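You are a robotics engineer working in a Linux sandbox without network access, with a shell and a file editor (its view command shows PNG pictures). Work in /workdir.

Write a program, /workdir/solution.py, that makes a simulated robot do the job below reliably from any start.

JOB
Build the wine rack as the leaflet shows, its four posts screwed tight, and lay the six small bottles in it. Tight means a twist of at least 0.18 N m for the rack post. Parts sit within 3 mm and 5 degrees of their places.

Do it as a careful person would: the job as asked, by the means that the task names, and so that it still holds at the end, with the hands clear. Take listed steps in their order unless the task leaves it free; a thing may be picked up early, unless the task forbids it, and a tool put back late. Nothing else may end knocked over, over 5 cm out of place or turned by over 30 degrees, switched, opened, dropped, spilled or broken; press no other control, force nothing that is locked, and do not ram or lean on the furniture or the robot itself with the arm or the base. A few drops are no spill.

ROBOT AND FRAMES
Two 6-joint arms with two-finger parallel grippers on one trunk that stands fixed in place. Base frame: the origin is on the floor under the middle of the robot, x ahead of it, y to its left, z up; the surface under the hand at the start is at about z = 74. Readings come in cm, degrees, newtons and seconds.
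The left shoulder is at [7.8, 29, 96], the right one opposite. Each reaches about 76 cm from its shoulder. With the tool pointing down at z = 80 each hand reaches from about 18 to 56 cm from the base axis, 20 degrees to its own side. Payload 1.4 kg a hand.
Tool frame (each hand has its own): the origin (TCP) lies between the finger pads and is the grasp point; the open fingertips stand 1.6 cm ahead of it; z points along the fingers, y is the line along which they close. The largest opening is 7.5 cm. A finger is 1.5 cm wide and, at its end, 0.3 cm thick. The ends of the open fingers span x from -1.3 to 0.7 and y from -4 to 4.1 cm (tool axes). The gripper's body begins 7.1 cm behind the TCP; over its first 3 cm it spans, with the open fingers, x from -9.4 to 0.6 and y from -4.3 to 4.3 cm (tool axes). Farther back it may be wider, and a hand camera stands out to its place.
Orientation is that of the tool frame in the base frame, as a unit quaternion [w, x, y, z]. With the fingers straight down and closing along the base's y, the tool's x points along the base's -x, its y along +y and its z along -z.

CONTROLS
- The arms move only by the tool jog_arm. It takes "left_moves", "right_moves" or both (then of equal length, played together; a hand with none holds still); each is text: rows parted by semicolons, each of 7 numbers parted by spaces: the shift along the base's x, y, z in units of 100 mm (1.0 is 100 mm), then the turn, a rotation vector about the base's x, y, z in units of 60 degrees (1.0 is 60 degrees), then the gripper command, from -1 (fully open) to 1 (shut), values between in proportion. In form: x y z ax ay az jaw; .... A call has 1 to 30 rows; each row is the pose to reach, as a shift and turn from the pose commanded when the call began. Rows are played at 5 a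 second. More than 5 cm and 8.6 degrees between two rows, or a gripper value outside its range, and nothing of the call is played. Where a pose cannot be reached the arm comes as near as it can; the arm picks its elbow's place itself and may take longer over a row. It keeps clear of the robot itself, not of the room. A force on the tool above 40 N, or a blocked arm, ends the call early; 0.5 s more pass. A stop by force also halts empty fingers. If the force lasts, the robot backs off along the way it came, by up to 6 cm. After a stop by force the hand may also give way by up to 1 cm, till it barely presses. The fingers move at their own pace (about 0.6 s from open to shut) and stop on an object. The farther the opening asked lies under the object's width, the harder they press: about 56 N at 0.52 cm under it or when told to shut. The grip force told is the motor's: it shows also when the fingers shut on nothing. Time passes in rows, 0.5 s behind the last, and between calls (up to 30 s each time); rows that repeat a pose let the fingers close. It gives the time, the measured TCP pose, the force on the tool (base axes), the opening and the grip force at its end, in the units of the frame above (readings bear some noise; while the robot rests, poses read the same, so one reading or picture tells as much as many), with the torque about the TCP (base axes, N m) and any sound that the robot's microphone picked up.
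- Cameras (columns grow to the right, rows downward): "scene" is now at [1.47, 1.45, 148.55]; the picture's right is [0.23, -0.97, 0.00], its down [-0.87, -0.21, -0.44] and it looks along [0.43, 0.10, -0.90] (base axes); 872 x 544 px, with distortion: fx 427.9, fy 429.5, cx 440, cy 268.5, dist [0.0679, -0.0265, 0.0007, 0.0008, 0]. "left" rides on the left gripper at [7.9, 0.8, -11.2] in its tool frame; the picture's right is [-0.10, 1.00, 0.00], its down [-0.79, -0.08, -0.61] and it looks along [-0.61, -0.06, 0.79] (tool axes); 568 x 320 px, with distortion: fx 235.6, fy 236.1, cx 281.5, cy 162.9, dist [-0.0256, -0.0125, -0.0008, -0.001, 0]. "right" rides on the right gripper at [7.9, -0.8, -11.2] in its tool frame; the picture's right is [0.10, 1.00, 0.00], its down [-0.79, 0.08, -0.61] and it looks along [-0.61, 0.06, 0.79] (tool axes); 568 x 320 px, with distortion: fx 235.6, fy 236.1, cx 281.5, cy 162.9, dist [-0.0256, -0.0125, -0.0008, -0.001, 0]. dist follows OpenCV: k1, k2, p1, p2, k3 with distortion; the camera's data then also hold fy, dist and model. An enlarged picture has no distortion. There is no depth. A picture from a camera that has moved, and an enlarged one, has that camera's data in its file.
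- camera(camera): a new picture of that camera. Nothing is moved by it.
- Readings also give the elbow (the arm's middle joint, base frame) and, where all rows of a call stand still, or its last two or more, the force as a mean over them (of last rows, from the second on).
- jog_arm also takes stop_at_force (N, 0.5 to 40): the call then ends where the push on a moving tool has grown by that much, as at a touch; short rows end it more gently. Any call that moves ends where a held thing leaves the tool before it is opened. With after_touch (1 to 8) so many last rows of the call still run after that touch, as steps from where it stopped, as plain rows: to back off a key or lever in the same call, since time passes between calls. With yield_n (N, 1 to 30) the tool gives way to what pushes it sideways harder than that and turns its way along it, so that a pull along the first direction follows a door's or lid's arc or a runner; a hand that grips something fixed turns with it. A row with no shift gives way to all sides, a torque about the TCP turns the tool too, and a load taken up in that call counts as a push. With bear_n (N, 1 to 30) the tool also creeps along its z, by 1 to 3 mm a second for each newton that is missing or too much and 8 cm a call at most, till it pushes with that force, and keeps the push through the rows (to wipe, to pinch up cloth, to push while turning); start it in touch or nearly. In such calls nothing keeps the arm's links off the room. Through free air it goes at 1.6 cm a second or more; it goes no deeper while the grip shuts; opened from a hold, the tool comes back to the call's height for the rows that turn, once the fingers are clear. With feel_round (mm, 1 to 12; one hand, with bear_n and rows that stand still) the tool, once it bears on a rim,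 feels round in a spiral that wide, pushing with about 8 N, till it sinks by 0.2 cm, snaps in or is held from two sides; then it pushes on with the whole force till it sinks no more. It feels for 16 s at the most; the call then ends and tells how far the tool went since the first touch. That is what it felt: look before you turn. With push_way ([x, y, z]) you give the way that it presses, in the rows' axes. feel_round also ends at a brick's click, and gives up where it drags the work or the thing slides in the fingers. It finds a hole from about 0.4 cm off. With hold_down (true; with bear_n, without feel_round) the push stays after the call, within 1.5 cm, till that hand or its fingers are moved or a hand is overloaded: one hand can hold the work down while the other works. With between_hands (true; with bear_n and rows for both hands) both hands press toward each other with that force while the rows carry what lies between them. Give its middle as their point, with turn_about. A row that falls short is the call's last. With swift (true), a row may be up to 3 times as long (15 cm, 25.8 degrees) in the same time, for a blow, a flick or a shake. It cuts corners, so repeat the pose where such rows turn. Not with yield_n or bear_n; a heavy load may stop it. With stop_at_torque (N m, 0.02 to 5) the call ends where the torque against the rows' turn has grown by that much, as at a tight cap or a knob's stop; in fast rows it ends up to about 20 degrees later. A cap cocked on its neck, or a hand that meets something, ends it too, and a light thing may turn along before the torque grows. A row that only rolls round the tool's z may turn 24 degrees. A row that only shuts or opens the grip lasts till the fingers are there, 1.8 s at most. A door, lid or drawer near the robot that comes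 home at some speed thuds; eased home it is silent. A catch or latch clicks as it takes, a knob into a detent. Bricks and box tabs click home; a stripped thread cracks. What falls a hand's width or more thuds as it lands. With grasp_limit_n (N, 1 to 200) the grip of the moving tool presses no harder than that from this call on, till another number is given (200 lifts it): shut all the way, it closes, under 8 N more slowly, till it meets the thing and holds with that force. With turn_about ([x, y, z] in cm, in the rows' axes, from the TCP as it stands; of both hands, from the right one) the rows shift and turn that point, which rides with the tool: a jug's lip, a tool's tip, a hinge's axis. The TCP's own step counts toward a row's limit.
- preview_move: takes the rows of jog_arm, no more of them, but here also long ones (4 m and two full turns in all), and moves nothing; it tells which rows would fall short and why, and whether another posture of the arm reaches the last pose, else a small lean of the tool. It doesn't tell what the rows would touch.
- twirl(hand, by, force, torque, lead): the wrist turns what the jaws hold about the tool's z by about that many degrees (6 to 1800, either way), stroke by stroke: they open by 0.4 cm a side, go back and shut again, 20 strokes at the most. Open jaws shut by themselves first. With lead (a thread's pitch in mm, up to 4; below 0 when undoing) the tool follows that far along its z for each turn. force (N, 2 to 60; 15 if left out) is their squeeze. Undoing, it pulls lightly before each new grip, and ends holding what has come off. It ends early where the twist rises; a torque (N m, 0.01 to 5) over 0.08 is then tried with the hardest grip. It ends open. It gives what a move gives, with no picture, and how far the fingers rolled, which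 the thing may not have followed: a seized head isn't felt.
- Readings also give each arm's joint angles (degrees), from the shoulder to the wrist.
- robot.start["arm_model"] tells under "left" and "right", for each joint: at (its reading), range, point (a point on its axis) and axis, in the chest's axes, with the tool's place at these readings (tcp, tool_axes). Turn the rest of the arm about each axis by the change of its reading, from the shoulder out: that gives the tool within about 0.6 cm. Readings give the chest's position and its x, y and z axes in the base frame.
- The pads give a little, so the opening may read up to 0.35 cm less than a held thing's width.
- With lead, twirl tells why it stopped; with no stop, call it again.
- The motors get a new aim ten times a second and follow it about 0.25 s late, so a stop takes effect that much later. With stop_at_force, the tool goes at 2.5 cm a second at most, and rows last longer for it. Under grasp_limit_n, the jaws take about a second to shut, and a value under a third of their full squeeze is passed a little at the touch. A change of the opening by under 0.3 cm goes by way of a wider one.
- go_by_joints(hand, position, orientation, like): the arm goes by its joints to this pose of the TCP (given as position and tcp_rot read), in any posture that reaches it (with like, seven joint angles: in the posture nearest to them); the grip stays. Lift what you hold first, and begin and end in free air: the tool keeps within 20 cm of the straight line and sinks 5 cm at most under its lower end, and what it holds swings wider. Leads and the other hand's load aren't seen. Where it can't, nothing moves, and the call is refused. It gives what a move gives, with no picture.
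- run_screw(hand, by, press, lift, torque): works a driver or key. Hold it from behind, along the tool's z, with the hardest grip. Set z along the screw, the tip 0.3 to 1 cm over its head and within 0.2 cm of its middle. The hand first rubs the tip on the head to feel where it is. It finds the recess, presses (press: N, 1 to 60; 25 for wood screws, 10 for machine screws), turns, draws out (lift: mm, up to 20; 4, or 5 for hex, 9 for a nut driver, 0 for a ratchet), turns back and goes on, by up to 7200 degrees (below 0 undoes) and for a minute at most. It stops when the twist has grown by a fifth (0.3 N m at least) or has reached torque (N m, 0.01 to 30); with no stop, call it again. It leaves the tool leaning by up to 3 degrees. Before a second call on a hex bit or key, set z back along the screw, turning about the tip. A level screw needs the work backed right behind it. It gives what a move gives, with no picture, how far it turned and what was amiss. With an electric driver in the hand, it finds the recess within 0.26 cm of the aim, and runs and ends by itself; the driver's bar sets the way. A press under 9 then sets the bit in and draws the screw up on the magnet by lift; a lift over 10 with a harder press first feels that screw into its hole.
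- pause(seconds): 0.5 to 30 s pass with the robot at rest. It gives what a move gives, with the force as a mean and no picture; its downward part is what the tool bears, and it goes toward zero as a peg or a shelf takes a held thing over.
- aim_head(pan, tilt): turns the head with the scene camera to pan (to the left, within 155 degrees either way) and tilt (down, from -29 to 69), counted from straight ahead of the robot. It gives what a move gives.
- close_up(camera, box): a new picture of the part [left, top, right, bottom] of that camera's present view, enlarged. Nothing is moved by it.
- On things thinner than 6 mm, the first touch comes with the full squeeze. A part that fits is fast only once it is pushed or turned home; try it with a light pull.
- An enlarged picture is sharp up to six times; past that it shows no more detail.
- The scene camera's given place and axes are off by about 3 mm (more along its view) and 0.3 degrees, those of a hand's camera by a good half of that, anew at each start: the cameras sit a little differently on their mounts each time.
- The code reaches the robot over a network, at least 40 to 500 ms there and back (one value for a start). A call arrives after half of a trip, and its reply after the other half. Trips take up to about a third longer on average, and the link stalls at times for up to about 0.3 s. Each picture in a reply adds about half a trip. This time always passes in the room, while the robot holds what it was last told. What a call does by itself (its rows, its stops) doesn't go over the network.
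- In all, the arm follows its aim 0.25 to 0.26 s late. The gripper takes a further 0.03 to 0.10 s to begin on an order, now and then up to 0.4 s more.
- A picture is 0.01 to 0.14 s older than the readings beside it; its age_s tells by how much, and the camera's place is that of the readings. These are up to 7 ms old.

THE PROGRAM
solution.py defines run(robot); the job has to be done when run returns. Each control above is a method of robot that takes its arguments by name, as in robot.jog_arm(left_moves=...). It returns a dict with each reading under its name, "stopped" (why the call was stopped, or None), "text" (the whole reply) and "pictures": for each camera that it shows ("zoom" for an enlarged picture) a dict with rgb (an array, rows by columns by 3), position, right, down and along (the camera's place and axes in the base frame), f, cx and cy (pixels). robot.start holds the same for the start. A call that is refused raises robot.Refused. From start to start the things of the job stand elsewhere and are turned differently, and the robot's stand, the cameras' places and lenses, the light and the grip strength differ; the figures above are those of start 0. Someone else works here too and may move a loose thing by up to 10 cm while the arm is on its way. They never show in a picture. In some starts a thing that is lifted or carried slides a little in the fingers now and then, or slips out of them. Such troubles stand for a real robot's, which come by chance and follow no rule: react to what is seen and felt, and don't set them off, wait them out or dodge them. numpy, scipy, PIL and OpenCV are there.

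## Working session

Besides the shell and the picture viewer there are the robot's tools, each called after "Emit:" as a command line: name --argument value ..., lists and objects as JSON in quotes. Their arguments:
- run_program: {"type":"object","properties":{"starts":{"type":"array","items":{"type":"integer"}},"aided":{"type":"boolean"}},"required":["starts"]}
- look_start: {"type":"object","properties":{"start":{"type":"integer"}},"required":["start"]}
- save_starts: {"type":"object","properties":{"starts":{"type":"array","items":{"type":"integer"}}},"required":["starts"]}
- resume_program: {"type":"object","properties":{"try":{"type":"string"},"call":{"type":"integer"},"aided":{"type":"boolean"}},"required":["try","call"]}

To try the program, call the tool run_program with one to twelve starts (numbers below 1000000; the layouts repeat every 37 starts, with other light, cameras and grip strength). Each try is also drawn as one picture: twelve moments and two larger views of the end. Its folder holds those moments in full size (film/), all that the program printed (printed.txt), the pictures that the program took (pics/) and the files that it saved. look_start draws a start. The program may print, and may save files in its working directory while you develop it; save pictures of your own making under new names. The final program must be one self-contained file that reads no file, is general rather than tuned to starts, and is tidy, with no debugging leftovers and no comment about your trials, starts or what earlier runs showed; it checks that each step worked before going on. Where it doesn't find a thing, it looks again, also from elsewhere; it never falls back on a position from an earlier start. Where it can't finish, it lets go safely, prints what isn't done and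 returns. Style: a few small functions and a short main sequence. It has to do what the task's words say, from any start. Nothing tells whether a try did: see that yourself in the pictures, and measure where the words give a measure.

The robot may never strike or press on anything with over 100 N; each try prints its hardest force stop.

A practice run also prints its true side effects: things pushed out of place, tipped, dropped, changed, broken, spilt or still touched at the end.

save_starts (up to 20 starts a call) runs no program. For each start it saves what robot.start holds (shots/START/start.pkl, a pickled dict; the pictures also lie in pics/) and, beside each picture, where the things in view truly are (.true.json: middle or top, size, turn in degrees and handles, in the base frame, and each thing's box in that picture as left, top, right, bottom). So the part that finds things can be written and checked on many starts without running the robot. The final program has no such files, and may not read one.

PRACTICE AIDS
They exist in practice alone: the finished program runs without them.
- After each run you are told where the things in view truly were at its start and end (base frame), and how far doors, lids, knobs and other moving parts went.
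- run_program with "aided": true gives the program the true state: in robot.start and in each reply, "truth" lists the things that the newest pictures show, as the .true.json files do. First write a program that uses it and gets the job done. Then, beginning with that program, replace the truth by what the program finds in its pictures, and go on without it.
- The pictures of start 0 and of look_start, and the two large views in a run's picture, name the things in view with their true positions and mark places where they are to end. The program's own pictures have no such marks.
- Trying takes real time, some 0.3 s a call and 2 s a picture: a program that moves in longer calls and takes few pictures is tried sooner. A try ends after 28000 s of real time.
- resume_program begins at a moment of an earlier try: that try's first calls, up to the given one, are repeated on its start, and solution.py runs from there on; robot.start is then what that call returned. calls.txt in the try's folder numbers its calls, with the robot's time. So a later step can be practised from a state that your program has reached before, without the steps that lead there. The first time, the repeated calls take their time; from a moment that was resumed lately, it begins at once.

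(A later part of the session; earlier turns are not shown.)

```bash
cd /workdir; cat src/e_arm.py src/f_cell.py
```

```text
# ---------------------------------------------------------------- the robot

PARK = np.array([-125, 8, 78, 80, 90, 0.0])
LAG = np.array([0.45, 1.3, 1.0, 1.0, 0.9, 0.9])
POSTURE, WIDE = 0.4, 7.5
LEANS = np.linspace(-10, 10, 21)
HEAD_VIEW, HAND_VIEW = np.array([872, 544]), (568, 320)


class Link:
    """Calls the robot's controls and keeps the newest readings."""

    def __init__(self, robot):
        self.robot, self.now = robot, robot.start

    def __call__(self, control, **arguments):
        try:
            reply = getattr(self.robot, control)(**arguments)
        except self.robot.Refused as why:
            raise Trouble(f'{control} was refused: {why}') from None
        self.now = {**self.now, **reply}
        return reply

    def picture(self, camera, box):
        shot = next(iter(self('close_up', camera=camera, box=[int(v) for v in box])['pictures'].values()))
        T = shift(*shot['position'])
        T[:3, :3] = Rotation.from_matrix(np.c_[shot['right'], shot['down'], shot['along']]).as_matrix()
        return Picture(shot['rgb'], T, shot['f'], (shot['cx'], shot['cy']))


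def finger_section(z):
    """A finger's least x and its thickness at z (tool axes)."""
    return np.interp(z, [-6.5, -2.5, 1.6], [-9.4, -3.6, -0.8]), np.interp(z, [-6.5, -2.5, 1.6], [2.4, 1.1, 0.3])


@functools.cache
def hand_balls(side, width):
    """Balls that fill the hand (tool frame); those far from the pads include some slack."""
    balls = []
    for z in (1.45, 0.7, -0.2, -1.2, -2.4, -3.7, -5.0, -6.3):
        back, thick = finger_section(z)
        r = thick / 2
        for x in np.linspace(0.7 - r, back + r, int((0.7 - back) / max(0.8, 2 * r)) + 2):
            balls += [(x, way * (width / 2 + r), z, 1.2 * r) for way in (-1, 1)]
    balls += [(x, y, -8.7, 2.0) for x in (-0.7, -3.2, -5.6, -8.1) for y in (-3, -1, 1, 3)]
    balls += [(-4.4, 0, z, 3.8) for z in (-12, -15, -18)] + [(x, 0.5 * side, -13, 1.7) for x in (1, 3.5, 6)]
    return np.array(balls + [(8.8, 0.8 * side, -12.3, 2.4)])


LINK_BALLS = {0: np.array([(0, 0, z, 6) for z in (20, 26)], float),
              1: np.array([(x, 0, 1 + x / 5, 5.5) for x in (5, 10, 15, 20)]),
              2: np.array([(0, 0, 0, 5), (3.7, 0, 1, 4.5)]),
              3: np.array([(0, 0, 0, 4), (0, 0, 4, 4.5), (0, 0, 7, 3.5)])}


class Arm:
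    """One arm. Its joints truly stand at reading + offset, and their friction makes them stop short of their aim."""

    def __init__(self, link, name):
        self.link, self.name, self.side = link, name, SIDE[name]
        self.aim, self.jaw, self.way = self.reading, WIDE, np.ones(6)
        self.lag, self.sag = LAG.copy(), np.zeros(6)
        self.held, self.grip = None, None
        # The hand starts turned by some degrees from its reading, but only some millimetres beside it.
        causes = np.eye(15)
        causes[12:, :6] = -jacobian(self.side, self.reading)[:3]
        causes *= [0.7, 0.8, 0.8, 3.5, 2, 2.5, *[POSTURE] * 6, 0.5, 0.6, 0.4]
        self.errors, self.doubt = np.zeros(15), causes @ causes.T

    @property
    def reading(self):
        return np.delete(self.link.now[f'{self.name}_joint angles'], 2)

    @property
    def offset(self):
        return self.errors[:6] + self.errors[6:12]

    @property
    def q(self):
        return self.reading + self.offset

    @property
    def T(self):
        return shift(*self.errors[12:]) @ forward(self.side, self.q)

    @property
    def width(self):
        return self.link.now[f'{self.name}_width']

    @property
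    def torque(self):
        return self.link.now[f'{self.name}_torque']

    @property
    def parked(self):
        return np.abs(self.q - PARK).max() < 8

    def reach(self, T):
        """Joint angles for tool poses, and their margin from the limits."""
        q, spare = inverse(self.side, shift(*-self.errors[12:]) @ T)
        return q, np.minimum(np.minimum(q - self.offset - LOWEST, HIGHEST - q + self.offset).min(-1), 8 * spare)

    def nearest(self, T):
        """Like reach, but where a pose is just out of reach the tool leans a little."""
        poses = T.reshape(-1, 4, 4)
        ahead = shift(*poses[:, :3, 3].T) @ turn('z', -self.side * self.reach(poses)[0][:, 0])
        q, margin = self.reach(ahead @ turn('y', LEANS[:, None]) @ inv(ahead) @ poses)
        best = (margin.clip(max=0.5) - 0.1 * np.abs(LEANS[:, None])).argmax(0), np.arange(len(poses))
        return q[best].reshape(*T.shape[:-2], 6), margin[best]

    def joints(self, T):
        q, margin = self.nearest(T)
        if margin.min() < -0.5:
            raise Trouble(f'out of the {self.name} arm\'s reach')
        return q

    def balls(self, q, width=None, loaded=False):
        """Centres (one set for each row of q) and radii of the balls that fill arm, hand and load."""
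        frames = links(self.side, q)
        hand = hand_balls(self.side, round(max(self.width, self.jaw) if width is None else width, 1))
        parts = [(frames[k], balls) for k, balls in LINK_BALLS.items()] + [(frames[-1], hand)]
        if loaded and self.held:
            parts.append((frames[-1] @ self.grip, self.held.kind.balls))
        return np.concatenate([apply(T, b[:, :3]) for T, b in parts], -2) + self.errors[12:], np.concatenate([b[:, 3] for _, b in parts])

    # -------- moving

    def rows(self, aims):
        moves = between(forward(self.side, self.aim), forward(self.side, np.array(aims))) / TWIST_UNITS / [10, 10, 10, 60, 60, 60]
        return ';'.join(' '.join(f'{v:.5f}' for v in (*row, 1 - 2 * self.jaw / WIDE)) for row in moves)

    def paced(self, aims, pace):
        """The aims with more between them, so that no row goes farther than pace cm."""
        out = [self.aim]
        for aim in np.clip(aims, LOWEST, HIGHEST):
            way = forward(self.side, np.linspace(out[-1], aim, 9))
            cm, deg = apart(way[:-1], way[1:])
            out += list(np.linspace(out[-1], aim, 2 + int(8 * max(cm.max() / pace, deg.max() / min(8.2, 3 * pace))))[1:])
        return out[1:]

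    def play(self, aims, pace=3.0, **options):
        """Sends the motors through these aims. Gives why the arm stopped early, or None."""
        aims = self.paced(aims, pace)
        while aims:
            turns = apart(forward(self.side, self.aim), forward(self.side, np.array(aims[:30])))[1]
            count = int(np.cumprod(turns < 168).sum())
            stopped = self.link('jog_arm', **{f'{self.name}_moves': self.rows(aims[:count])}, **options)['stopped']
            self.aim, aims = self.reading if stopped else aims[count - 1], aims[count:]
            self.carry()
            if stopped:
                return stopped

    def push(self, aims, pace=3.0, **options):
        stopped = self.play(aims, pace, **options)
        if stopped:
            raise Trouble(f'the {self.name} arm was stopped: {stopped}')

    def carry(self):
        if self.held:
            self.held.T = self.T @ self.grip

    def leads(self, path):
        """Aims that take the joints along the path in spite of their friction."""
        aims, last, lead = [], self.q, self.aim - self.reading
        for q in path:
            moving = np.abs(q - last) > 0.1
            self.way = np.where(moving, np.sign(q - last), self.way)
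            lead, last = np.where(moving, self.sag + self.lag * self.way, lead), np.where(moving, q, last)
            aims.append(q - self.offset + lead)
        return aims

    def follow(self, path, pace=3.0, free=True):
        """Takes the joints along a path. Where that ends in free air, what they lack tells of their friction and load."""
        moving = np.abs(np.array(path) - self.q).max(0) > 0.1
        aims = self.leads(path)
        self.push(aims + aims[-1:], pace)
        if free:
            error = np.clip(path[-1] - self.q, -1, 1) * moving
            self.sag = np.clip(self.sag + 0.5 * error, -3, 3)
            self.lag = np.clip(self.lag + 0.25 * error * self.way + 0.05 * (LAG - self.lag), 0.4 * LAG, 1.8 * LAG)

    def glide(self, T, pace=1.0, free=True):
        """Takes the tool along a straight line."""
        self.follow(self.joints(straight(self.T, T, pace, 2.5 * pace)), 1.5 * pace + 2, free)

    def withdraw(self, T):
        """Takes the tool along a straight line, as far as it reaches."""
        q, margin = self.nearest(straight(self.T, T))
        self.follow(q[:max(1, np.cumprod(margin > -2).sum())], 3.5)

    def settle(self, T, within, tries=3):
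        """Corrects the tool's pose till it is near enough; height counts half."""
        for _ in range(tries):
            if norm((T - self.T)[:3, 3] * [1, 1, 0.5]) < within and apart(T, self.T)[1] < 8 * within:
                return
            self.glide(T)

    def wiggle(self, T, size, rows=16):
        """Aims at T while each joint swings across its friction by some degrees more."""
        aim = self.joints(T) - self.offset + self.sag
        swing = np.sin(2 * np.pi * np.arange(1, rows + 1)[:, None] / [4.3, 5.2, 6.1, 4.7, 3.9, 7.3] + RNG.uniform(0, 6.3, 6))
        self.push([*(aim + swing * (self.lag + size * np.array([1, 1, 1, 1.7, 1.7, 3]))), aim], 4.5)

    def relax(self):
        """Stops pressing."""
        self.push([self.reading + self.sag])

    def set_jaw(self, width, **options):
        self.jaw = float(np.clip(width, 0, WIDE))
        self.push([self.aim] * 3, **options)

    def resync(self):
        """Makes the motors' aim known again."""
        now = self.link.now
        self.link('go_by_joints', hand=self.name, position=now[f'{self.name}_position'], orientation=now[f'{self.name}_tcp_rot'],
                  like=now[f'{self.name}_joint angles'])
        self.aim, self.sag = np.delete(now[f'{self.name}_joint angles'], 2), np.zeros(6)

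    # -------- the joints' errors: a lasting part, one that changes with the posture, and a shift of the whole arm

    def forget_posture(self, degrees):
        keep = np.r_[np.ones(6), np.full(6, np.exp(-degrees / 40)), np.ones(3)]
        self.errors *= keep
        self.doubt = self.doubt * np.outer(keep, keep) + np.diag(1 - keep ** 2) * POSTURE ** 2

    def pose_doubt(self):
        H = np.c_[np.tile(jacobian(self.side, self.q), 2), np.eye(6, 3)]
        return H, H @ self.doubt @ H.T + spread(0.03, 0.05)

    def learn(self, T, cov):
        """Takes in that the tool was seen at T."""
        for _ in range(2):
            H, before = self.pose_doubt()
            gain = self.doubt @ H.T @ inv(before)
            self.errors += gain @ between(self.T, T)
        after = inv(inv(before) + inv(cov + spread(0.1, 0.2)))
        self.doubt -= gain @ (before - after) @ gain.T
        self.carry()

    def picture(self):
        """What the hand's camera sees, with the fingers masked."""
        picture = self.link.picture(self.name, (0, 0, *HAND_VIEW))
        picture.T = self.T @ inv(forward(self.side, self.reading)) @ picture.T
        for way in (-1, 1):
            for ends in ((1.7, -2.5), (-2.5, -7.1)):
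                picture.hide(apply(self.T, np.array([
                    (x, way * (self.width / 2 + y), z) for z in ends for back, thick in [finger_section(z)] for x in (0.7, back) for y in (0, thick)])))
        picture.hide(apply(self.T, grid((0.8, -9.4), (-4.4, 4.4), (-6.9, -10.1))))
        return picture


# ---------------------------------------------------------------- the cell: what is where, looking at it, and moving through it

def block(name, size, T):
    return Thing(Kind(name, size, [Slab(size, 0.05)]), T)


class Cell:
    """things holds all that has been found; those that are built in are also in rack, and posts not yet tight also in slack."""

    def __init__(self, robot):
        self.link = Link(robot)
        self.arms = [Arm(self.link, name) for name in SIDE]
        self.things, self.rack, self.slack, self.wary = [], [], [], True
        self.fixed = [block('trunk', (40, 90, 30), shift(-3.5, 0, 58.5)), block('neck', (16, 16, 70), shift(0, 0, 88))]
        self.fixed += [block('shoulder', (13, 13, 12), shift(6, y, 88)) for y in (-30, 30)]
        self.head, self.head_fix, self.lens = None, np.eye(4), robot.start['pictures']['scene']['dist']

    def all(self, *kinds):
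        return [t for t in self.things if t.kind in kinds]

    def loose(self, kinds=LOOSE):
        return [t for t in self.all(*kinds) if t not in self.rack and all(t is not arm.held for arm in self.arms)]

    @property
    def base(self):
        return self.rack[0]

    def release(self, thing):
        """Counts the thing as loose again."""
        self.rack, self.slack = ([t for t in things if t is not thing] for things in (self.rack, self.slack))

    # -------- looking

    def head_boxes(self, points):
        u = (self.head.pixels(points) - self.head.centre) / self.head.f
        r2 = (u ** 2).sum(1, keepdims=True).clip(0, 1.5)
        u = u * (1 + self.lens[0] * r2 + self.lens[1] * r2 ** 2) * self.head.f + self.head.centre
        return u.min(0), u.max(0)

    def head_picture(self, low, high):
        """An enlarged picture from the head that holds this box of its view, with the arms masked."""
        half = HEAD_VIEW * np.clip(((high - low) / HEAD_VIEW).max(), 0.22, 1) / 2
        middle = np.clip((low + high) / 2, half, HEAD_VIEW - half)
        picture = self.link.picture('scene', np.r_[middle - half, middle + half])
        picture.T = self.head_fix @ picture.T
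        picture.hide(grid((5, 16.5), (-45, 45), 88.5))
        for arm in self.arms:
            picture.hide_balls(*arm.balls(arm.q, arm.width))
        return picture

    def close_up(self, things, margin=12):
        low, high = self.head_boxes(np.vstack([t.balls[0] for t in things]))
        return self.head_picture(low - margin, high + margin)

    def overview(self):
        """The whole table from the head, with both arms out of the way."""
        for arm in self.arms:
            self.park(arm)
        low, high = np.clip(self.head_boxes(grid((18, 84), (-78, 78), TABLE)), 0, HEAD_VIEW)
        size = HEAD_VIEW * (high[0] - low[0] + 24) / 3 / HEAD_VIEW[0]
        corners = grid(np.linspace(low[0], high[0] - size[0], 3), (high[1] - size[1], high[1] - 2 * size[1] + 10))
        return mosaic([self.head_picture(corner, corner + size) for corner in corners])

    def look(self, arm):
        """Takes a picture with the hand's camera and learns from the things in it where the hand truly is."""
        picture, T = arm.picture(), arm.T
        riders = {rider: inv(T) @ rider.T for rider in (picture, arm.held) if rider}
        landmarks = [t for t in self.things if t is not arm.held and t.dist(T[:3, 3], 40) < 40]
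        doubt, fits = arm.pose_doubt()[1], []

        def ride(tool):
            for rider, mount in riders.items():
                rider.T = tool @ mount

        for cov in (1.5 * doubt, 3 * doubt + spread(0.8, 1.2), 3 * doubt + spread(0.8, 1.2)):
            ride(inv(search(picture, landmarks, self.things, T[:3, 3], cov)) @ T)
            after = adjust([picture], landmarks, self.things, [(riders, T[:3, 3], cov)])[1]
            found, counts = np.array([(0, 0)] + [support(picture, t, self.things) for t in landmarks]).T
            fits.append(((found @ counts - 20) / max(1, counts.sum()), picture.T @ inv(riders[picture]), after))
            ride(T)
            if fits[-1][0] > 0.68:
                break
        share, seen, after = max(fits, key=lambda fit: fit[0])
        if share > 0.5:
            arm.learn(seen, after)
            ride(seen)
            arm.carry()
        return picture, share > 0.5

    def track(self, picture, things, cov, centre=None):
        """Fits things, as one body, to a picture. Gives the share of their edges that are found, and how many show."""
        centre, before = things[0].middle if centre is None else centre, [t.T for t in things]
        motion = search(picture, things, self.things, centre, cov)
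        for thing in things:
            thing.T = motion @ thing.T
        adjust([picture], things, self.things, [(things, centre, cov)])
        found, counts = np.array([support(picture, t, self.things) for t in things]).T
        share = found @ counts / max(counts.sum(), 1)
        if share < 0.5 or counts.sum() < 25:
            for thing, T in zip(things, before):
                thing.T = T
        return share, counts.sum()

    # -------- moving

    def gaps(self, centres, radii, skip=()):
        """For the table and each obstacle, how far each set of balls keeps from it."""
        low, high = centres.reshape(-1, 3).min(0) - 9, centres.reshape(-1, 3).max(0) + 9
        gaps = {None: (centres[..., 2] - TABLE - radii).min(-1)}
        for thing in self.fixed + self.things:
            reach = np.abs(thing.T[:3, :3]) @ thing.kind.size / 2
            if thing not in skip and (thing.middle + reach > low).all() and (thing.middle - reach < high).all():
                gaps[thing] = (thing.dist(centres, 9.0) - radii).min(-1)
        return gaps

    def clearance(self, arm, q):
        return np.min(list(self.gaps(*arm.balls(q, loaded=True), [arm.held]).values()), 0)

    def route(self, arm, goal):
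        """Joint angles to pass through to the goal, clear of everything."""
        ends = np.array([arm.q, goal])
        tight = self.clearance(arm, ends)
        weight = np.array([1, 1, 0.8, 0.5, 0.45, 0.3])

        def free(a, b):
            q = np.linspace(a, b, 2 + int(np.abs((b - a) * weight).sum() / 2))
            need = np.minimum(2.2, (tight - 0.3 + 0.05 * np.abs((q[:, None] - ends) * weight).sum(-1)).min(1))
            return (self.clearance(arm, q) > need).all()

        def grow(tree, target):
            near = min(tree, key=lambda path: norm((path[-1] - target) * weight))
            q = near[-1] + (target - near[-1]) * min(1, 20 / norm((target - near[-1]) * weight))
            if free(near[-1], q):
                tree.append(near + [q])
                return tree[-1]

        if free(*ends):
            return [goal]
        trees = [[ends[0]]], [[goal]]
        for k in range(1200):
            target = ends[0] + RNG.uniform() * (goal - ends[0]) + RNG.normal(size=6) * RNG.uniform(5, 20 + k / 10) - [0, 8, 4, 0, 0, 0]
            new = grow(trees[k % 2], np.clip(target, LOWEST + 6, HIGHEST - 6))
            if new:
                other = min(trees[1 - k % 2], key=lambda path: norm((path[-1] - new[-1]) * weight))
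                if free(new[-1], other[-1]):
                    path = (new + other[::-1])[::1 - 2 * (k % 2)]
                    break
        else:
            raise Trouble(f'no free way for the {arm.name} arm')
        for _ in range(25):
            i, j = np.sort(RNG.integers(len(path) - 1, size=2))
            a, b = (path[k] + RNG.uniform() * (path[k + 1] - path[k]) for k in (i, j))
            if i < j and free(a, b):
                path[i + 1:j + 1] = [a, b]
        return path[1:]

    def travel(self, arm, goal):
        for other in self.arms:
            if other is not arm and np.abs(goal - PARK).max() > 1:
                self.park(other)
        path = self.route(arm, goal)
        arm.forget_posture(norm(goal - arm.q))
        arm.follow(path)
        if np.abs(goal - arm.q).max() > 3.5:
            arm.resync()
            arm.follow([goal])

    def park(self, arm):
        if not arm.parked:
            self.travel(arm, PARK)


# ---------------------------------------------------------------- taking stock

ALL_KINDS = (BASE, LEAFLET, BOARD, *LOOSE)
LOOKOUTS = ((30, 8, 82, 82, 90, 45), (-25, 20, 70, 80, 100, -65), (5, 38, 46, 82, 80, -105))
MORE_LOOKOUTS = ((-15, 35, 47, 82, 90, 110), (-55, 10, 80, 82, 90, -70), (25, 30, 56, 82, 90, -112))


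def lacking(cell):
    return [kind for kind in ALL_KINDS if len(cell.all(kind)) < kind.count]


def weed(cell, picture):
    """Forgets the loose things that are not where the picture should show them, and gives them."""
    lost = [t for t in cell.loose() + cell.slack if gone(picture, t, cell.things)]
    for thing in lost:
        cell.release(thing)
        cell.things.remove(thing)
    return lost


def look_around(cell, lookouts, pictures, anyway=False):
    """Looks down on the table from above all things, for those that are hidden from the head."""
    for arm, q in itertools.product(cell.arms, lookouts):
        if anyway or lacking(cell):
            cell.travel(arm, np.array(q, float))
            picture, placed = cell.look(arm)
            if placed:
                pictures.append(picture)
                for some in pictures[::-1] if weed(cell, picture) else [picture]:
                    find(some, cell.things, lacking(cell))


def get_ready(cell):
    """Clears the head's view, finds everything, and learns how the cameras and the joints err."""
    for arm in cell.arms:
        arm.resync()
        arm.push([arm.aim + [0, -12, 0, -8, 0, 0], np.r_[PARK[0], -12, 100, 70, PARK[4:]], PARK], 4)
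    cell.link('aim_head', pan=0, tilt=60)
    cell.head = cell.link.picture('scene', (0, 0, *HEAD_VIEW))
    view = cell.overview()
    find(view, cell.things, ALL_KINDS)
    parts, given = cell.all(BASE, *LOOSE), view.T
    adjust([view], parts, cell.things, [([view], view.eye, spread([0.02, 0.02, 0.4], [0.3, 0.3, 0.01]))]
           + [([t], t.middle, sliding(1, 2)) for t in parts], (3, 2, 1.5, 1.2))
    for thing in cell.all(BOARD, LEAFLET):
        refine(view, thing, cell.things, sliding(0.5, 1))
    cell.head_fix = view.T @ inv(given)
    cell.head.T = cell.head_fix @ cell.head.T
    pictures = [view]
    look_around(cell, LOOKOUTS, pictures, anyway=True)
    look_around(cell, MORE_LOOKOUTS, pictures)
    if not cell.all(BASE):
        raise Trouble('the base was not found')
    cell.rack = cell.all(BASE)


def survey(cell):
    """Finds out anew where everything is."""
    view = cell.overview()
    if not any(cell.track(view, cell.rack, sliding(cm, 3 * cm))[0] > 0.6 for cm in (0.5, 2, 5, 5, 8, 8)):
        raise Trouble('the rack was not found')
    for thing in cell.all(BOARD) + cell.loose():
        cell.track(view, [thing], leeway(thing, 0.4))
    weed(cell, view)
    find(view, cell.things, lacking(cell))
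    look_around(cell, LOOKOUTS + MORE_LOOKOUTS, [view])
```

```bash
cd /workdir; cat src/g_plan.py src/i_base.py src/j_job.py
```

```text
# ---------------------------------------------------------------- planning how a thing gets to its place

APPROACH, LIFT = 7.0, 5.0
RELAY, BLOCKED, UNCHECKED = 3.0, 10.0, 1.0


class Grasp(NamedTuple):
    """The tool's pose in the thing's frame, what lies between the pads, and whether the thing can be built in like this."""
    G: np.ndarray
    width: float
    cost: float
    final: bool = False


def round_grasp(height, tilt, roll, back=0.0):
    """tilt is counted from the thing's top; with roll 0 the camera is on the side of its top."""
    return shift(back, 0, height) @ turn('y', 180 + tilt) @ turn('z', roll)


def bar_grasps(width, floor, places):
    """Across a bar, with the fingertips at the height floor; places holds x, cost and final."""
    grasps = []
    for (x, cost, final), tilt in itertools.product(places, (0, -15, 15, -30, 30, -45)):
        G = turn('y', 180 + tilt)
        lowest = apply(G, grid((-0.8, 0.7), 0, 1.6))[:, 2].min()
        grasps.append(Grasp(shift(x, 0, floor - lowest) @ G, width, cost + (tilt / 30) ** 2, final))
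    return grasps


RAIL_GRASPS = bar_grasps(2.0, 0.7, [(-3.75, 0, True), (3.75, 0, True), (-10.6, 3, False), (10.6, 3, False)])
GRASPS = {
    BOTTLE_RAIL: RAIL_GRASPS,
    NECK_RAIL: RAIL_GRASPS,
    TIE: bar_grasps(2.4, 0.15, [(0, 0, True), (-2.5, 0.8, True), (2.5, 0.8, True), (-5.5, 2, False), (5.5, 2, False)]),
    POST: [Grasp(round_grasp(5.2, 15, 180), 2.5, 0, True)]
    + [Grasp(round_grasp(5.2, tilt, roll), 2.5, 0.3) for tilt in (0, 35, 50) for roll in (0, 180)]
    + [Grasp(round_grasp(5.8, 63, 180), 2.5, 2)]
    + [Grasp(round_grasp(4.5, tilt, roll, 0.7), 2.5, 1) for tilt in (50, 90, 125) for roll in (0, 180)],
    BOTTLE: [Grasp(round_grasp(7.5, tilt, roll), 5.0, abs(tilt - 65) / 60, True) for tilt in (42, 52, 62, 90, 115) for roll in (0, 180)]
    + [Grasp(round_grasp(3.5, tilt, roll), 5.0, 2) for tilt in (120, 140) for roll in (0, 180)]
    + [Grasp(round_grasp(16, tilt, roll), 2.45, 1.5) for tilt, roll in ((0, 0), (30, 180), (60, 180), (90, 0))],
    STUD: [Grasp(round_grasp(3.5, tilt, 180), 0.8, abs(tilt - 15) / 40) for tilt in (0, 15, 35)]}


class Step(NamedTuple):
    """The arm takes the thing with the tool at source and lets go of it at goal. blockers would be in the way."""
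    cost: float
    arm: Arm
    thing: Thing
    grasp: Grasp
    source: np.ndarray
    goal: np.ndarray
    final: bool
    blockers: list


def strain(margin):
    return np.where(margin > 2, 2.5 * np.exp(-margin.clip(0) / 6), np.inf)


def judge(cell, arm, thing, T, grasp, sweep=1, opening=1.4):
    """Cost of each symmetric way to hold the thing at T, and for each the loose things in the way.

    With sweep, so many ways in a row have to be free."""
    tools = T @ thing.kind.symmetries @ grasp.G
    ways = np.stack([tools @ shift(z=-d) for d in np.linspace(0, APPROACH, 4)] + [shift(z=d) @ tools for d in (LIFT / 2, LIFT)], 1)
    q, margin = arm.reach(ways)
    centres, radii = arm.balls(q, grasp.width + opening)
    gaps = {t: gap.min(1) for t, gap in cell.gaps(centres, radii, [thing]).items()}
    gaps[thing] = (Thing(thing.kind, T).dist(centres[:, :4], 7.0) - radii).min((1, 2)) + 0.3
    costs, blocked = strain(margin.min(1)), {}
    for other, gap in gaps.items():
        if other is None or other is thing or other.kind in (BOARD, BASE):
            costs += np.where(gap > -0.05, 0.3 * np.exp(-gap.clip(0) / 0.5), np.inf)
        elif other in cell.loose():
            blocked[other] = gap < 0.2
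            costs += np.where(blocked[other], BLOCKED, 3 * np.exp(-gap.clip(0) / 0.6))
        else:
            gap = gap - (1 if other.kind is LEAFLET else 0 if other in cell.rack else 0.3)
            costs += np.where(gap > 0.1, 3 * np.exp(-gap.clip(0) / 0.6), np.inf)
    worst = np.argmax([np.roll(costs, k) for k in range(sweep)], 0)
    worst = (np.arange(len(costs)) - worst) % len(costs)
    return costs[worst], [[t for t in blocked if blocked[t][k]] for k in worst]


def rough_costs(arm, kind, poses):
    """For each pose and grasp, a guess at the cost that heeds only the arm's reach and the table."""
    tools = poses[:, None, None] @ kind.symmetries @ np.array([g.G for g in GRASPS[kind]])[:, None]
    hand = hand_balls(arm.side, 4.0)[::3]
    above = (tools[..., 2, :3] @ hand[:, :3].T - hand[:, 3]).min(-1) + tools[..., 2, 3] > TABLE - 0.3
    costs = np.full(above.shape, np.inf)
    costs[above] = strain(np.minimum(arm.reach(tools[above])[1], arm.reach(shift(z=LIFT) @ tools[above])[1]))
    return costs.min(-1) + UNCHECKED


def free_spots(cell, thing, rests, count):
    """Poses in which the thing may be put down, on the boards, near them or on the base, and their costs."""
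    flats, kind, n = cell.all(BOARD, BASE), thing.kind, 10 * count
    corners = np.vstack([apply(t.T, grid((-1, 1), (-1, 1), 0) * t.kind.size / 2) for t in flats])
    low, high = corners.min(0) - [2, 11, 0], corners.max(0) + [5, 11, 0]
    place, yaw = RNG.uniform(low, high, (n, 3)), RNG.uniform(0, 360, n)
    place[::3, 1], yaw[::2] = RNG.normal(cell.base.middle[1], 10, len(place[::3])), np.round(yaw[::2] / 90) * 90
    place[:, 2] = level(place, flats)
    T = shift(*place.T) @ turn('z', yaw) @ np.array(rests)[RNG.integers(len(rests), size=n)]
    centres, radii = apply(T, kind.balls[:, :3]), kind.balls[:, 3]
    foot = np.concatenate([centres[:, ::2] + d for d in grid((-1, 1), (-1, 1), 0) * (0.5 + 0.4 * kind.size[1])], 1)
    rise, outer = level(foot, flats) - place[:, 2:], norm((foot - place[:, None])[..., :2], axis=-1) > max(7, 0.25 * kind.size[0])
    firm = (((rise == 0) | (rise < 0) & outer) & ((foot > low) & (foot < high))[..., :2].all(-1)).all(1)
    T, centres = T[firm], centres[firm]
    gap = (norm(centres[:, :, None] - apply(cell.base.T, STUDS + UP * 3), axis=-1).min(2) - radii).min(1)
    gap = np.min([gap] + [g for t, g in cell.gaps(centres, radii, [thing, *flats]).items() if t], 0)
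    T, gap = T[gap > 1.5][:count], gap[gap > 1.5][:count]
    return T, np.exp(-gap / 4) + 1.5 * (T[:, 2, 2] < 0.5) + norm(T[:, :3, 3] - thing.middle, axis=1) / 60


def cheapest_chain(costs, first_spot, first_goal):
    """costs[pose, hold] lists the starts, then the spots for regrasping, then the goals.

    Gives the least cost and the chain of (pose, hold), each pair of which is one carry."""
    starts, spots, goals = np.split(costs, [first_spot, first_goal])
    so_far, chains, best = starts.min(0), [[(s, h)] for h, s in enumerate(starts.argmin(0))], (np.inf, [])
    for _ in range(3):
        total = so_far + goals
        goal, hold = np.unravel_index(total.argmin(), total.shape)
        if total.min() < best[0]:
            best = total.min(), chains[hold] + [(first_goal + goal, hold)]
        if not len(spots):
            break
        down = so_far + spots
        up, came = down.min(1, keepdims=True) + spots + RELAY, down.argmin(1)
        so_far, chains = up.min(0), [chains[came[s]] + [(first_spot + s, came[s]), (first_spot + s, h)] for h, s in enumerate(up.argmin(0))]
    return best


def starting_poses(thing):
    """A bar may also be taken as if it were rolled a little: the pads turn it to fit."""
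    rolls = np.array([0] if thing.kind.round else [0, -12, 12])
    return thing.T @ shift(z=np.abs(rolls) / 30) @ turn('x', rolls), np.abs(rolls) / 3


def first_step(cell, thing, goals, goal_costs, final, relays, limit):
    """The first carry of the cheapest way to one of the goals, or None. Only the holds that look best are judged in full."""
    kind, (starts, start_costs) = thing.kind, starting_poses(thing)
    spots, spot_costs = free_spots(cell, thing, kind.rests[:1 + kind.round], relays) if relays else (np.zeros((0, 4, 4)), [])
    poses, holds = np.concatenate([starts, spots, goals]), list(itertools.product(cell.arms, GRASPS[kind]))
    first_spot, first_goal = len(starts), len(starts) + len(spots)
    extra = (np.r_[start_costs, spot_costs, goal_costs][:, None] + [grasp.cost for _, grasp in holds]) / 2
    extra[first_goal:, [final and not grasp.final for _, grasp in holds]] = np.inf
    costs, judged = np.hstack([rough_costs(arm, kind, poses) for arm in cell.arms]) + extra, {}
    while True:
        total, chain = cheapest_chain(costs, first_spot, first_goal)
        fresh = [link for link in chain if link not in judged]
        if total >= limit:
            return None
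        if not fresh:
            break
        pose, hold = min(fresh, key=lambda link: first_spot <= link[0] < first_goal)
        arm, grasp = holds[hold]
        ways, blockers = judge(cell, arm, thing, poses[pose], grasp, 7 if final and kind is POST and pose >= first_goal else 1)
        judged[pose, hold] = poses[pose] @ kind.symmetries[ways.argmin()], blockers[ways.argmin()]
        costs[pose, hold] = ways.min() + extra[pose, hold]
        if len(judged) % 100 == 0:
            costs += [[2.0 * ((p, h) not in judged) for h in range(len(holds))] for p in range(len(poses))]
    (arm, grasp), (source, here), (goal, there) = holds[chain[0][1]], judged[chain[0]], judged[chain[1]]
    return Step(total, arm, thing, grasp, source, goal, final and len(chain) == 2, here + there + judged[chain[-1]][1])


def best_step(cell, things, goals, goal_costs=None, final=True):
    """The best next carry for getting one of the things to one of the goals."""
    best, goal_costs = None, np.zeros(len(goals)) if goal_costs is None else goal_costs
    for relays, thing in itertools.product((0, 150, 500), things * bool(len(goals))):
        if not best or best.cost > {0: 0, 150: RELAY + 4 * UNCHECKED, 500: 2 * BLOCKED}[relays]:
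            best = first_step(cell, thing, goals, goal_costs, final, relays, best.cost if best else 4 * BLOCKED) or best
    if not best:
        raise Trouble(f'no way to move a {things[0].kind.name}')
    return best


def step_aside(cell, thing):
    """A carry that takes the thing away from where it is, and keeps it from the rack and the strip between the boards."""
    spots, costs = free_spots(cell, thing, thing.kind.rests[:1 + (thing.T[2, 2] < 0.5 and thing.kind.round)], 400)
    sideways = np.abs(apply(spots, thing.kind.balls[:, :3])[..., 1] - building_site(cell)[1, 3]).min(1)
    ok = (sideways > 22) & (norm(spots[:, :3, 3] - thing.T[:3, 3], axis=1) > 10)
    crowding = 4 * np.exp((22 - sideways) / 8) * (thing.kind is BOTTLE)
    return best_step(cell, [thing], spots[ok], (2 * costs + crowding)[ok], final=False)


def building_site(cell):
    """Where both arms reach the base well: crosswise between the boards, its y pointing away from the robot."""
    boards = cell.all(BOARD)
    y = np.mean([t.middle[1] for t in boards]) if len(boards) == 2 else cell.base.middle[1]
    return shift(37.5, y, TABLE) @ turn('z', -90)


# ---------------------------------------------------------------- dragging the base to where both arms reach it

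GYRATION = 10.0
RIM = np.r_[grid(np.linspace(-15.5, 15.5, 7), (-7.8, 7.8), 0.5), grid((-15.5, 15.5), (-2.6, 2.6), 0.5)]


def dragged(T, stud, ways, steps):
    """The poses that the base passes through while one stud is moved, again and again, by each of the ways."""
    poses = [np.tile(T, (len(ways), 1, 1))]
    for _ in range(steps):
        r = poses[-1][:, :3, :3] @ stud
        spin = np.cross(r, ways)[:, 2] / (GYRATION ** 2 + stud @ stud)
        at = poses[-1][:, :3, 3] + r
        poses.append(shift(*(at + ways).T) @ turn('z', np.degrees(spin)) @ shift(*-at.T) @ poses[-1])
    return np.stack(poses[1:], 1)


def base_is_placed(cell):
    offset = inv(building_site(cell)) @ cell.base.T
    return abs(offset[1, 3]) < 4 and abs(offset[0, 3]) < 6 and abs(offset[1, 0]) < 0.18


def drags(cell):
    """All drags (stud, shift, poses passed), those that bring the base nearest to the building site first."""
    site, ways, found = building_site(cell), ring((0, 0, 0), 1, 24)[0], []
    for stud in STUDS:
        poses = dragged(cell.base.T, stud, ways, 16)
        rim = apply(poses, RIM)
        far = np.min([((rim - apply(site @ S, RIM)) ** 2).sum(-1).mean(-1) for S in BASE.symmetries], 0) ** 0.5
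        for thing in cell.all(BOARD, LEAFLET):
            def depth(P):
                return (thing.kind.size[:2] / 2 + 0.3 - np.abs(apply(inv(thing.T), P)[..., :2])).min(-1).max(-1).clip(0)
            crush = depth(rim) if thing.kind is BOARD else (1.5 - thing.dist(rim).min(-1)).clip(0)
            far += 6 * np.maximum.accumulate((crush - crush[:, 0].min()).clip(0), 1)
        found += [(far[k, n] + 0.08 * n, stud, ways[k] * (n + 1), poses[k, :n + 1]) for k, n in enumerate(1 + far[:, 1:].argmin(1))]
    return [drag[1:] for drag in sorted(found, key=lambda drag: drag[0])]


def drag_step(cell, stud, way, poses):
    """How to make this drag, or None if no arm can."""
    thing, steps = Thing(STUD, cell.base.T @ shift(*stud)), []
    rest = copy.copy(cell)
    rest.things = [t for t in cell.things if t is not cell.base]
    for arm, grasp in itertools.product(cell.arms, GRASPS[STUD]):
        ways = [judge(rest, arm, thing, shift(*way * part) @ thing.T, grasp) for part in (0, 0.5, 1.1)]
        costs = np.max([costs for costs, _ in ways], 0) + grasp.cost
        source, k = thing.T @ STUD.symmetries[costs.argmin()], costs.argmin()
        steps.append(Step(costs.min(), arm, thing, grasp, source, shift(*way) @ source, False, [t for _, blockers in ways for t in blockers[k]]))
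    step = min(steps, key=lambda step: step.cost)
    swept = apply(poses, BASE.balls[:, :3])
    step.blockers.extend(t for t in cell.loose() if t.dist(swept).min() < 1.8 and t.dist(swept).min() < t.dist(cell.base.balls[0]).min() + 0.3)
    return step if step.cost < np.inf else None


def drag_base(cell):
    """Makes one drag by a stud; or, if things are in its way, takes one of them aside."""
    for stud, way, poses in drags(cell)[:40]:
        step = drag_step(cell, stud, way, poses)
        if step and step.blockers:
            return perform(cell, step)
        if step:
            break
    else:
        raise Trouble('the base is out of reach')
    arm = step.arm
    reach_for(cell, step, cell.rack)
    shut(arm, step.grasp, 25)
    start = arm.T
    try:
        arm.glide(shift(*way + 0.7 * unit(way)) @ start, 0.7, free=False)
    finally:
        cell.base.T = dragged(cell.base.T, stud, ((arm.T - start)[:3, 3] * [1, 1, 0] / 16)[None], 16)[0, -1]
        let_go(arm, 2.5)
    if cell.track(cell.close_up(cell.rack, 30), cell.rack, sliding(1.2, 7))[0] < 0.6:
        raise Trouble('the base is not where it should be')


# ---------------------------------------------------------------- the job

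def rail_slots(z):
    return [(BOTTLE_RAIL, [shift(0, 5.5, z)]), (NECK_RAIL, [shift(0, -5.5, z)])]


def bottle_slots(z):
    return [(BOTTLE, [shift(x, BOTTLE_SHIFT, z + BOTTLE_AXIS) @ turn('x', 90) for x in (-7.5, 0, 7.5)])]


UPPER = SLAB + TAB + POST_BODY
LEAFLET_STEPS = {'the lower rails': rail_slots(SLAB),
                 'the posts': [(POST, [shift(x, y, SLAB + TAB) for x, y, _ in STUDS])],
                 'the lower bottles': bottle_slots(SLAB),
                 'the upper rails': rail_slots(UPPER),
                 'the cross ties': [(TIE, [shift(x, 0, UPPER + TAB) @ turn('z', 90) for x in (-13.5, 13.5)])],
                 'the upper bottles': bottle_slots(UPPER)}


def empty_slots(cell, kind, slots):
    built = [apply(inv(cell.base.T), t.middle) for t in cell.rack if t.kind is kind]
    return [slot for slot in slots if all(norm(apply(slot, kind.middle) - middle) > 2 for middle in built)]


def to_do(cell):
    """The steps of the leaflet that are not done, each with a kind of thing and the slots still empty for it."""
    steps = [(name, kind, empty_slots(cell, kind, slots)) for name, groups in LEAFLET_STEPS.items() for kind, slots in groups]
    return [(name, kind, slots) for name, kind, slots in steps if slots or kind is POST and cell.slack]


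def work(cell):
    """Does the next thing that has to be done."""
    if len(cell.rack) == 1:
        if not base_is_placed(cell):
            return drag_base(cell)
        cell.base.T = cell.base.T @ BASE.symmetries[int(cell.base.T[0, 1] < 0)]
    if cell.slack:
        return tighten_again(cell, cell.slack[0])
    _, kind, slots = to_do(cell)[0]
    if not cell.loose([kind]):
        raise Trouble(f'no {kind.name} was found')
    perform(cell, best_step(cell, cell.loose([kind]), cell.base.T @ np.array(slots)))


def free_hand(cell, arm, urgent):
    """Leaves the hand empty and clear of everything."""
    if arm.held and arm.width < 0.4:
        cell.things.remove(arm.held)
        arm.held = None
    if arm.held and urgent:
        leave_here(cell, arm)
    elif arm.held:
        if cell.clearance(arm, arm.q) < 2:
            arm.withdraw(shift(z=LIFT) @ arm.T)
        put_away(cell, arm)
    elif not arm.parked and cell.clearance(arm, arm.q) < 1.5:
        let_go(arm)


def persist(cell):
    """Works till all is done. After a trouble, everything is put down and looked for anew."""
    troubles, built = [], 0
    for _ in range(150):
        try:
            if troubles and troubles[-1]:
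                for arm in cell.arms:
                    free_hand(cell, arm, troubles[-4:] == [True] * 4)
                survey(cell)
            if not to_do(cell):
                return
            cell.wary = not any(troubles[-1:])
            work(cell)
            troubles.append(False)
        except (Trouble, ValueError) as trouble:
            print(f'trouble: {trouble}')
            troubles.append(True)
        if len(cell.rack) - len(cell.slack) > built:
            troubles, built = troubles[-1:], len(cell.rack) - len(cell.slack)
        if sum(troubles) > 10:
            return


def clear_away(cell):
    for arm, urgent in itertools.product(cell.arms, (False, True)):
        try:
            free_hand(cell, arm, urgent)
            cell.park(arm)
        except Trouble as trouble:
            print(f'trouble: {trouble}')


def run(robot):
    cell = Cell(robot)
    try:
        get_ready(cell)
    except Trouble as trouble:
        return print(f'{trouble}; nothing is done')
    persist(cell)
    clear_away(cell)
    left = dict.fromkeys(name for name, _, _ in to_do(cell))
    print(f'not done: {", ".join(left)}' if left else 'done')
```

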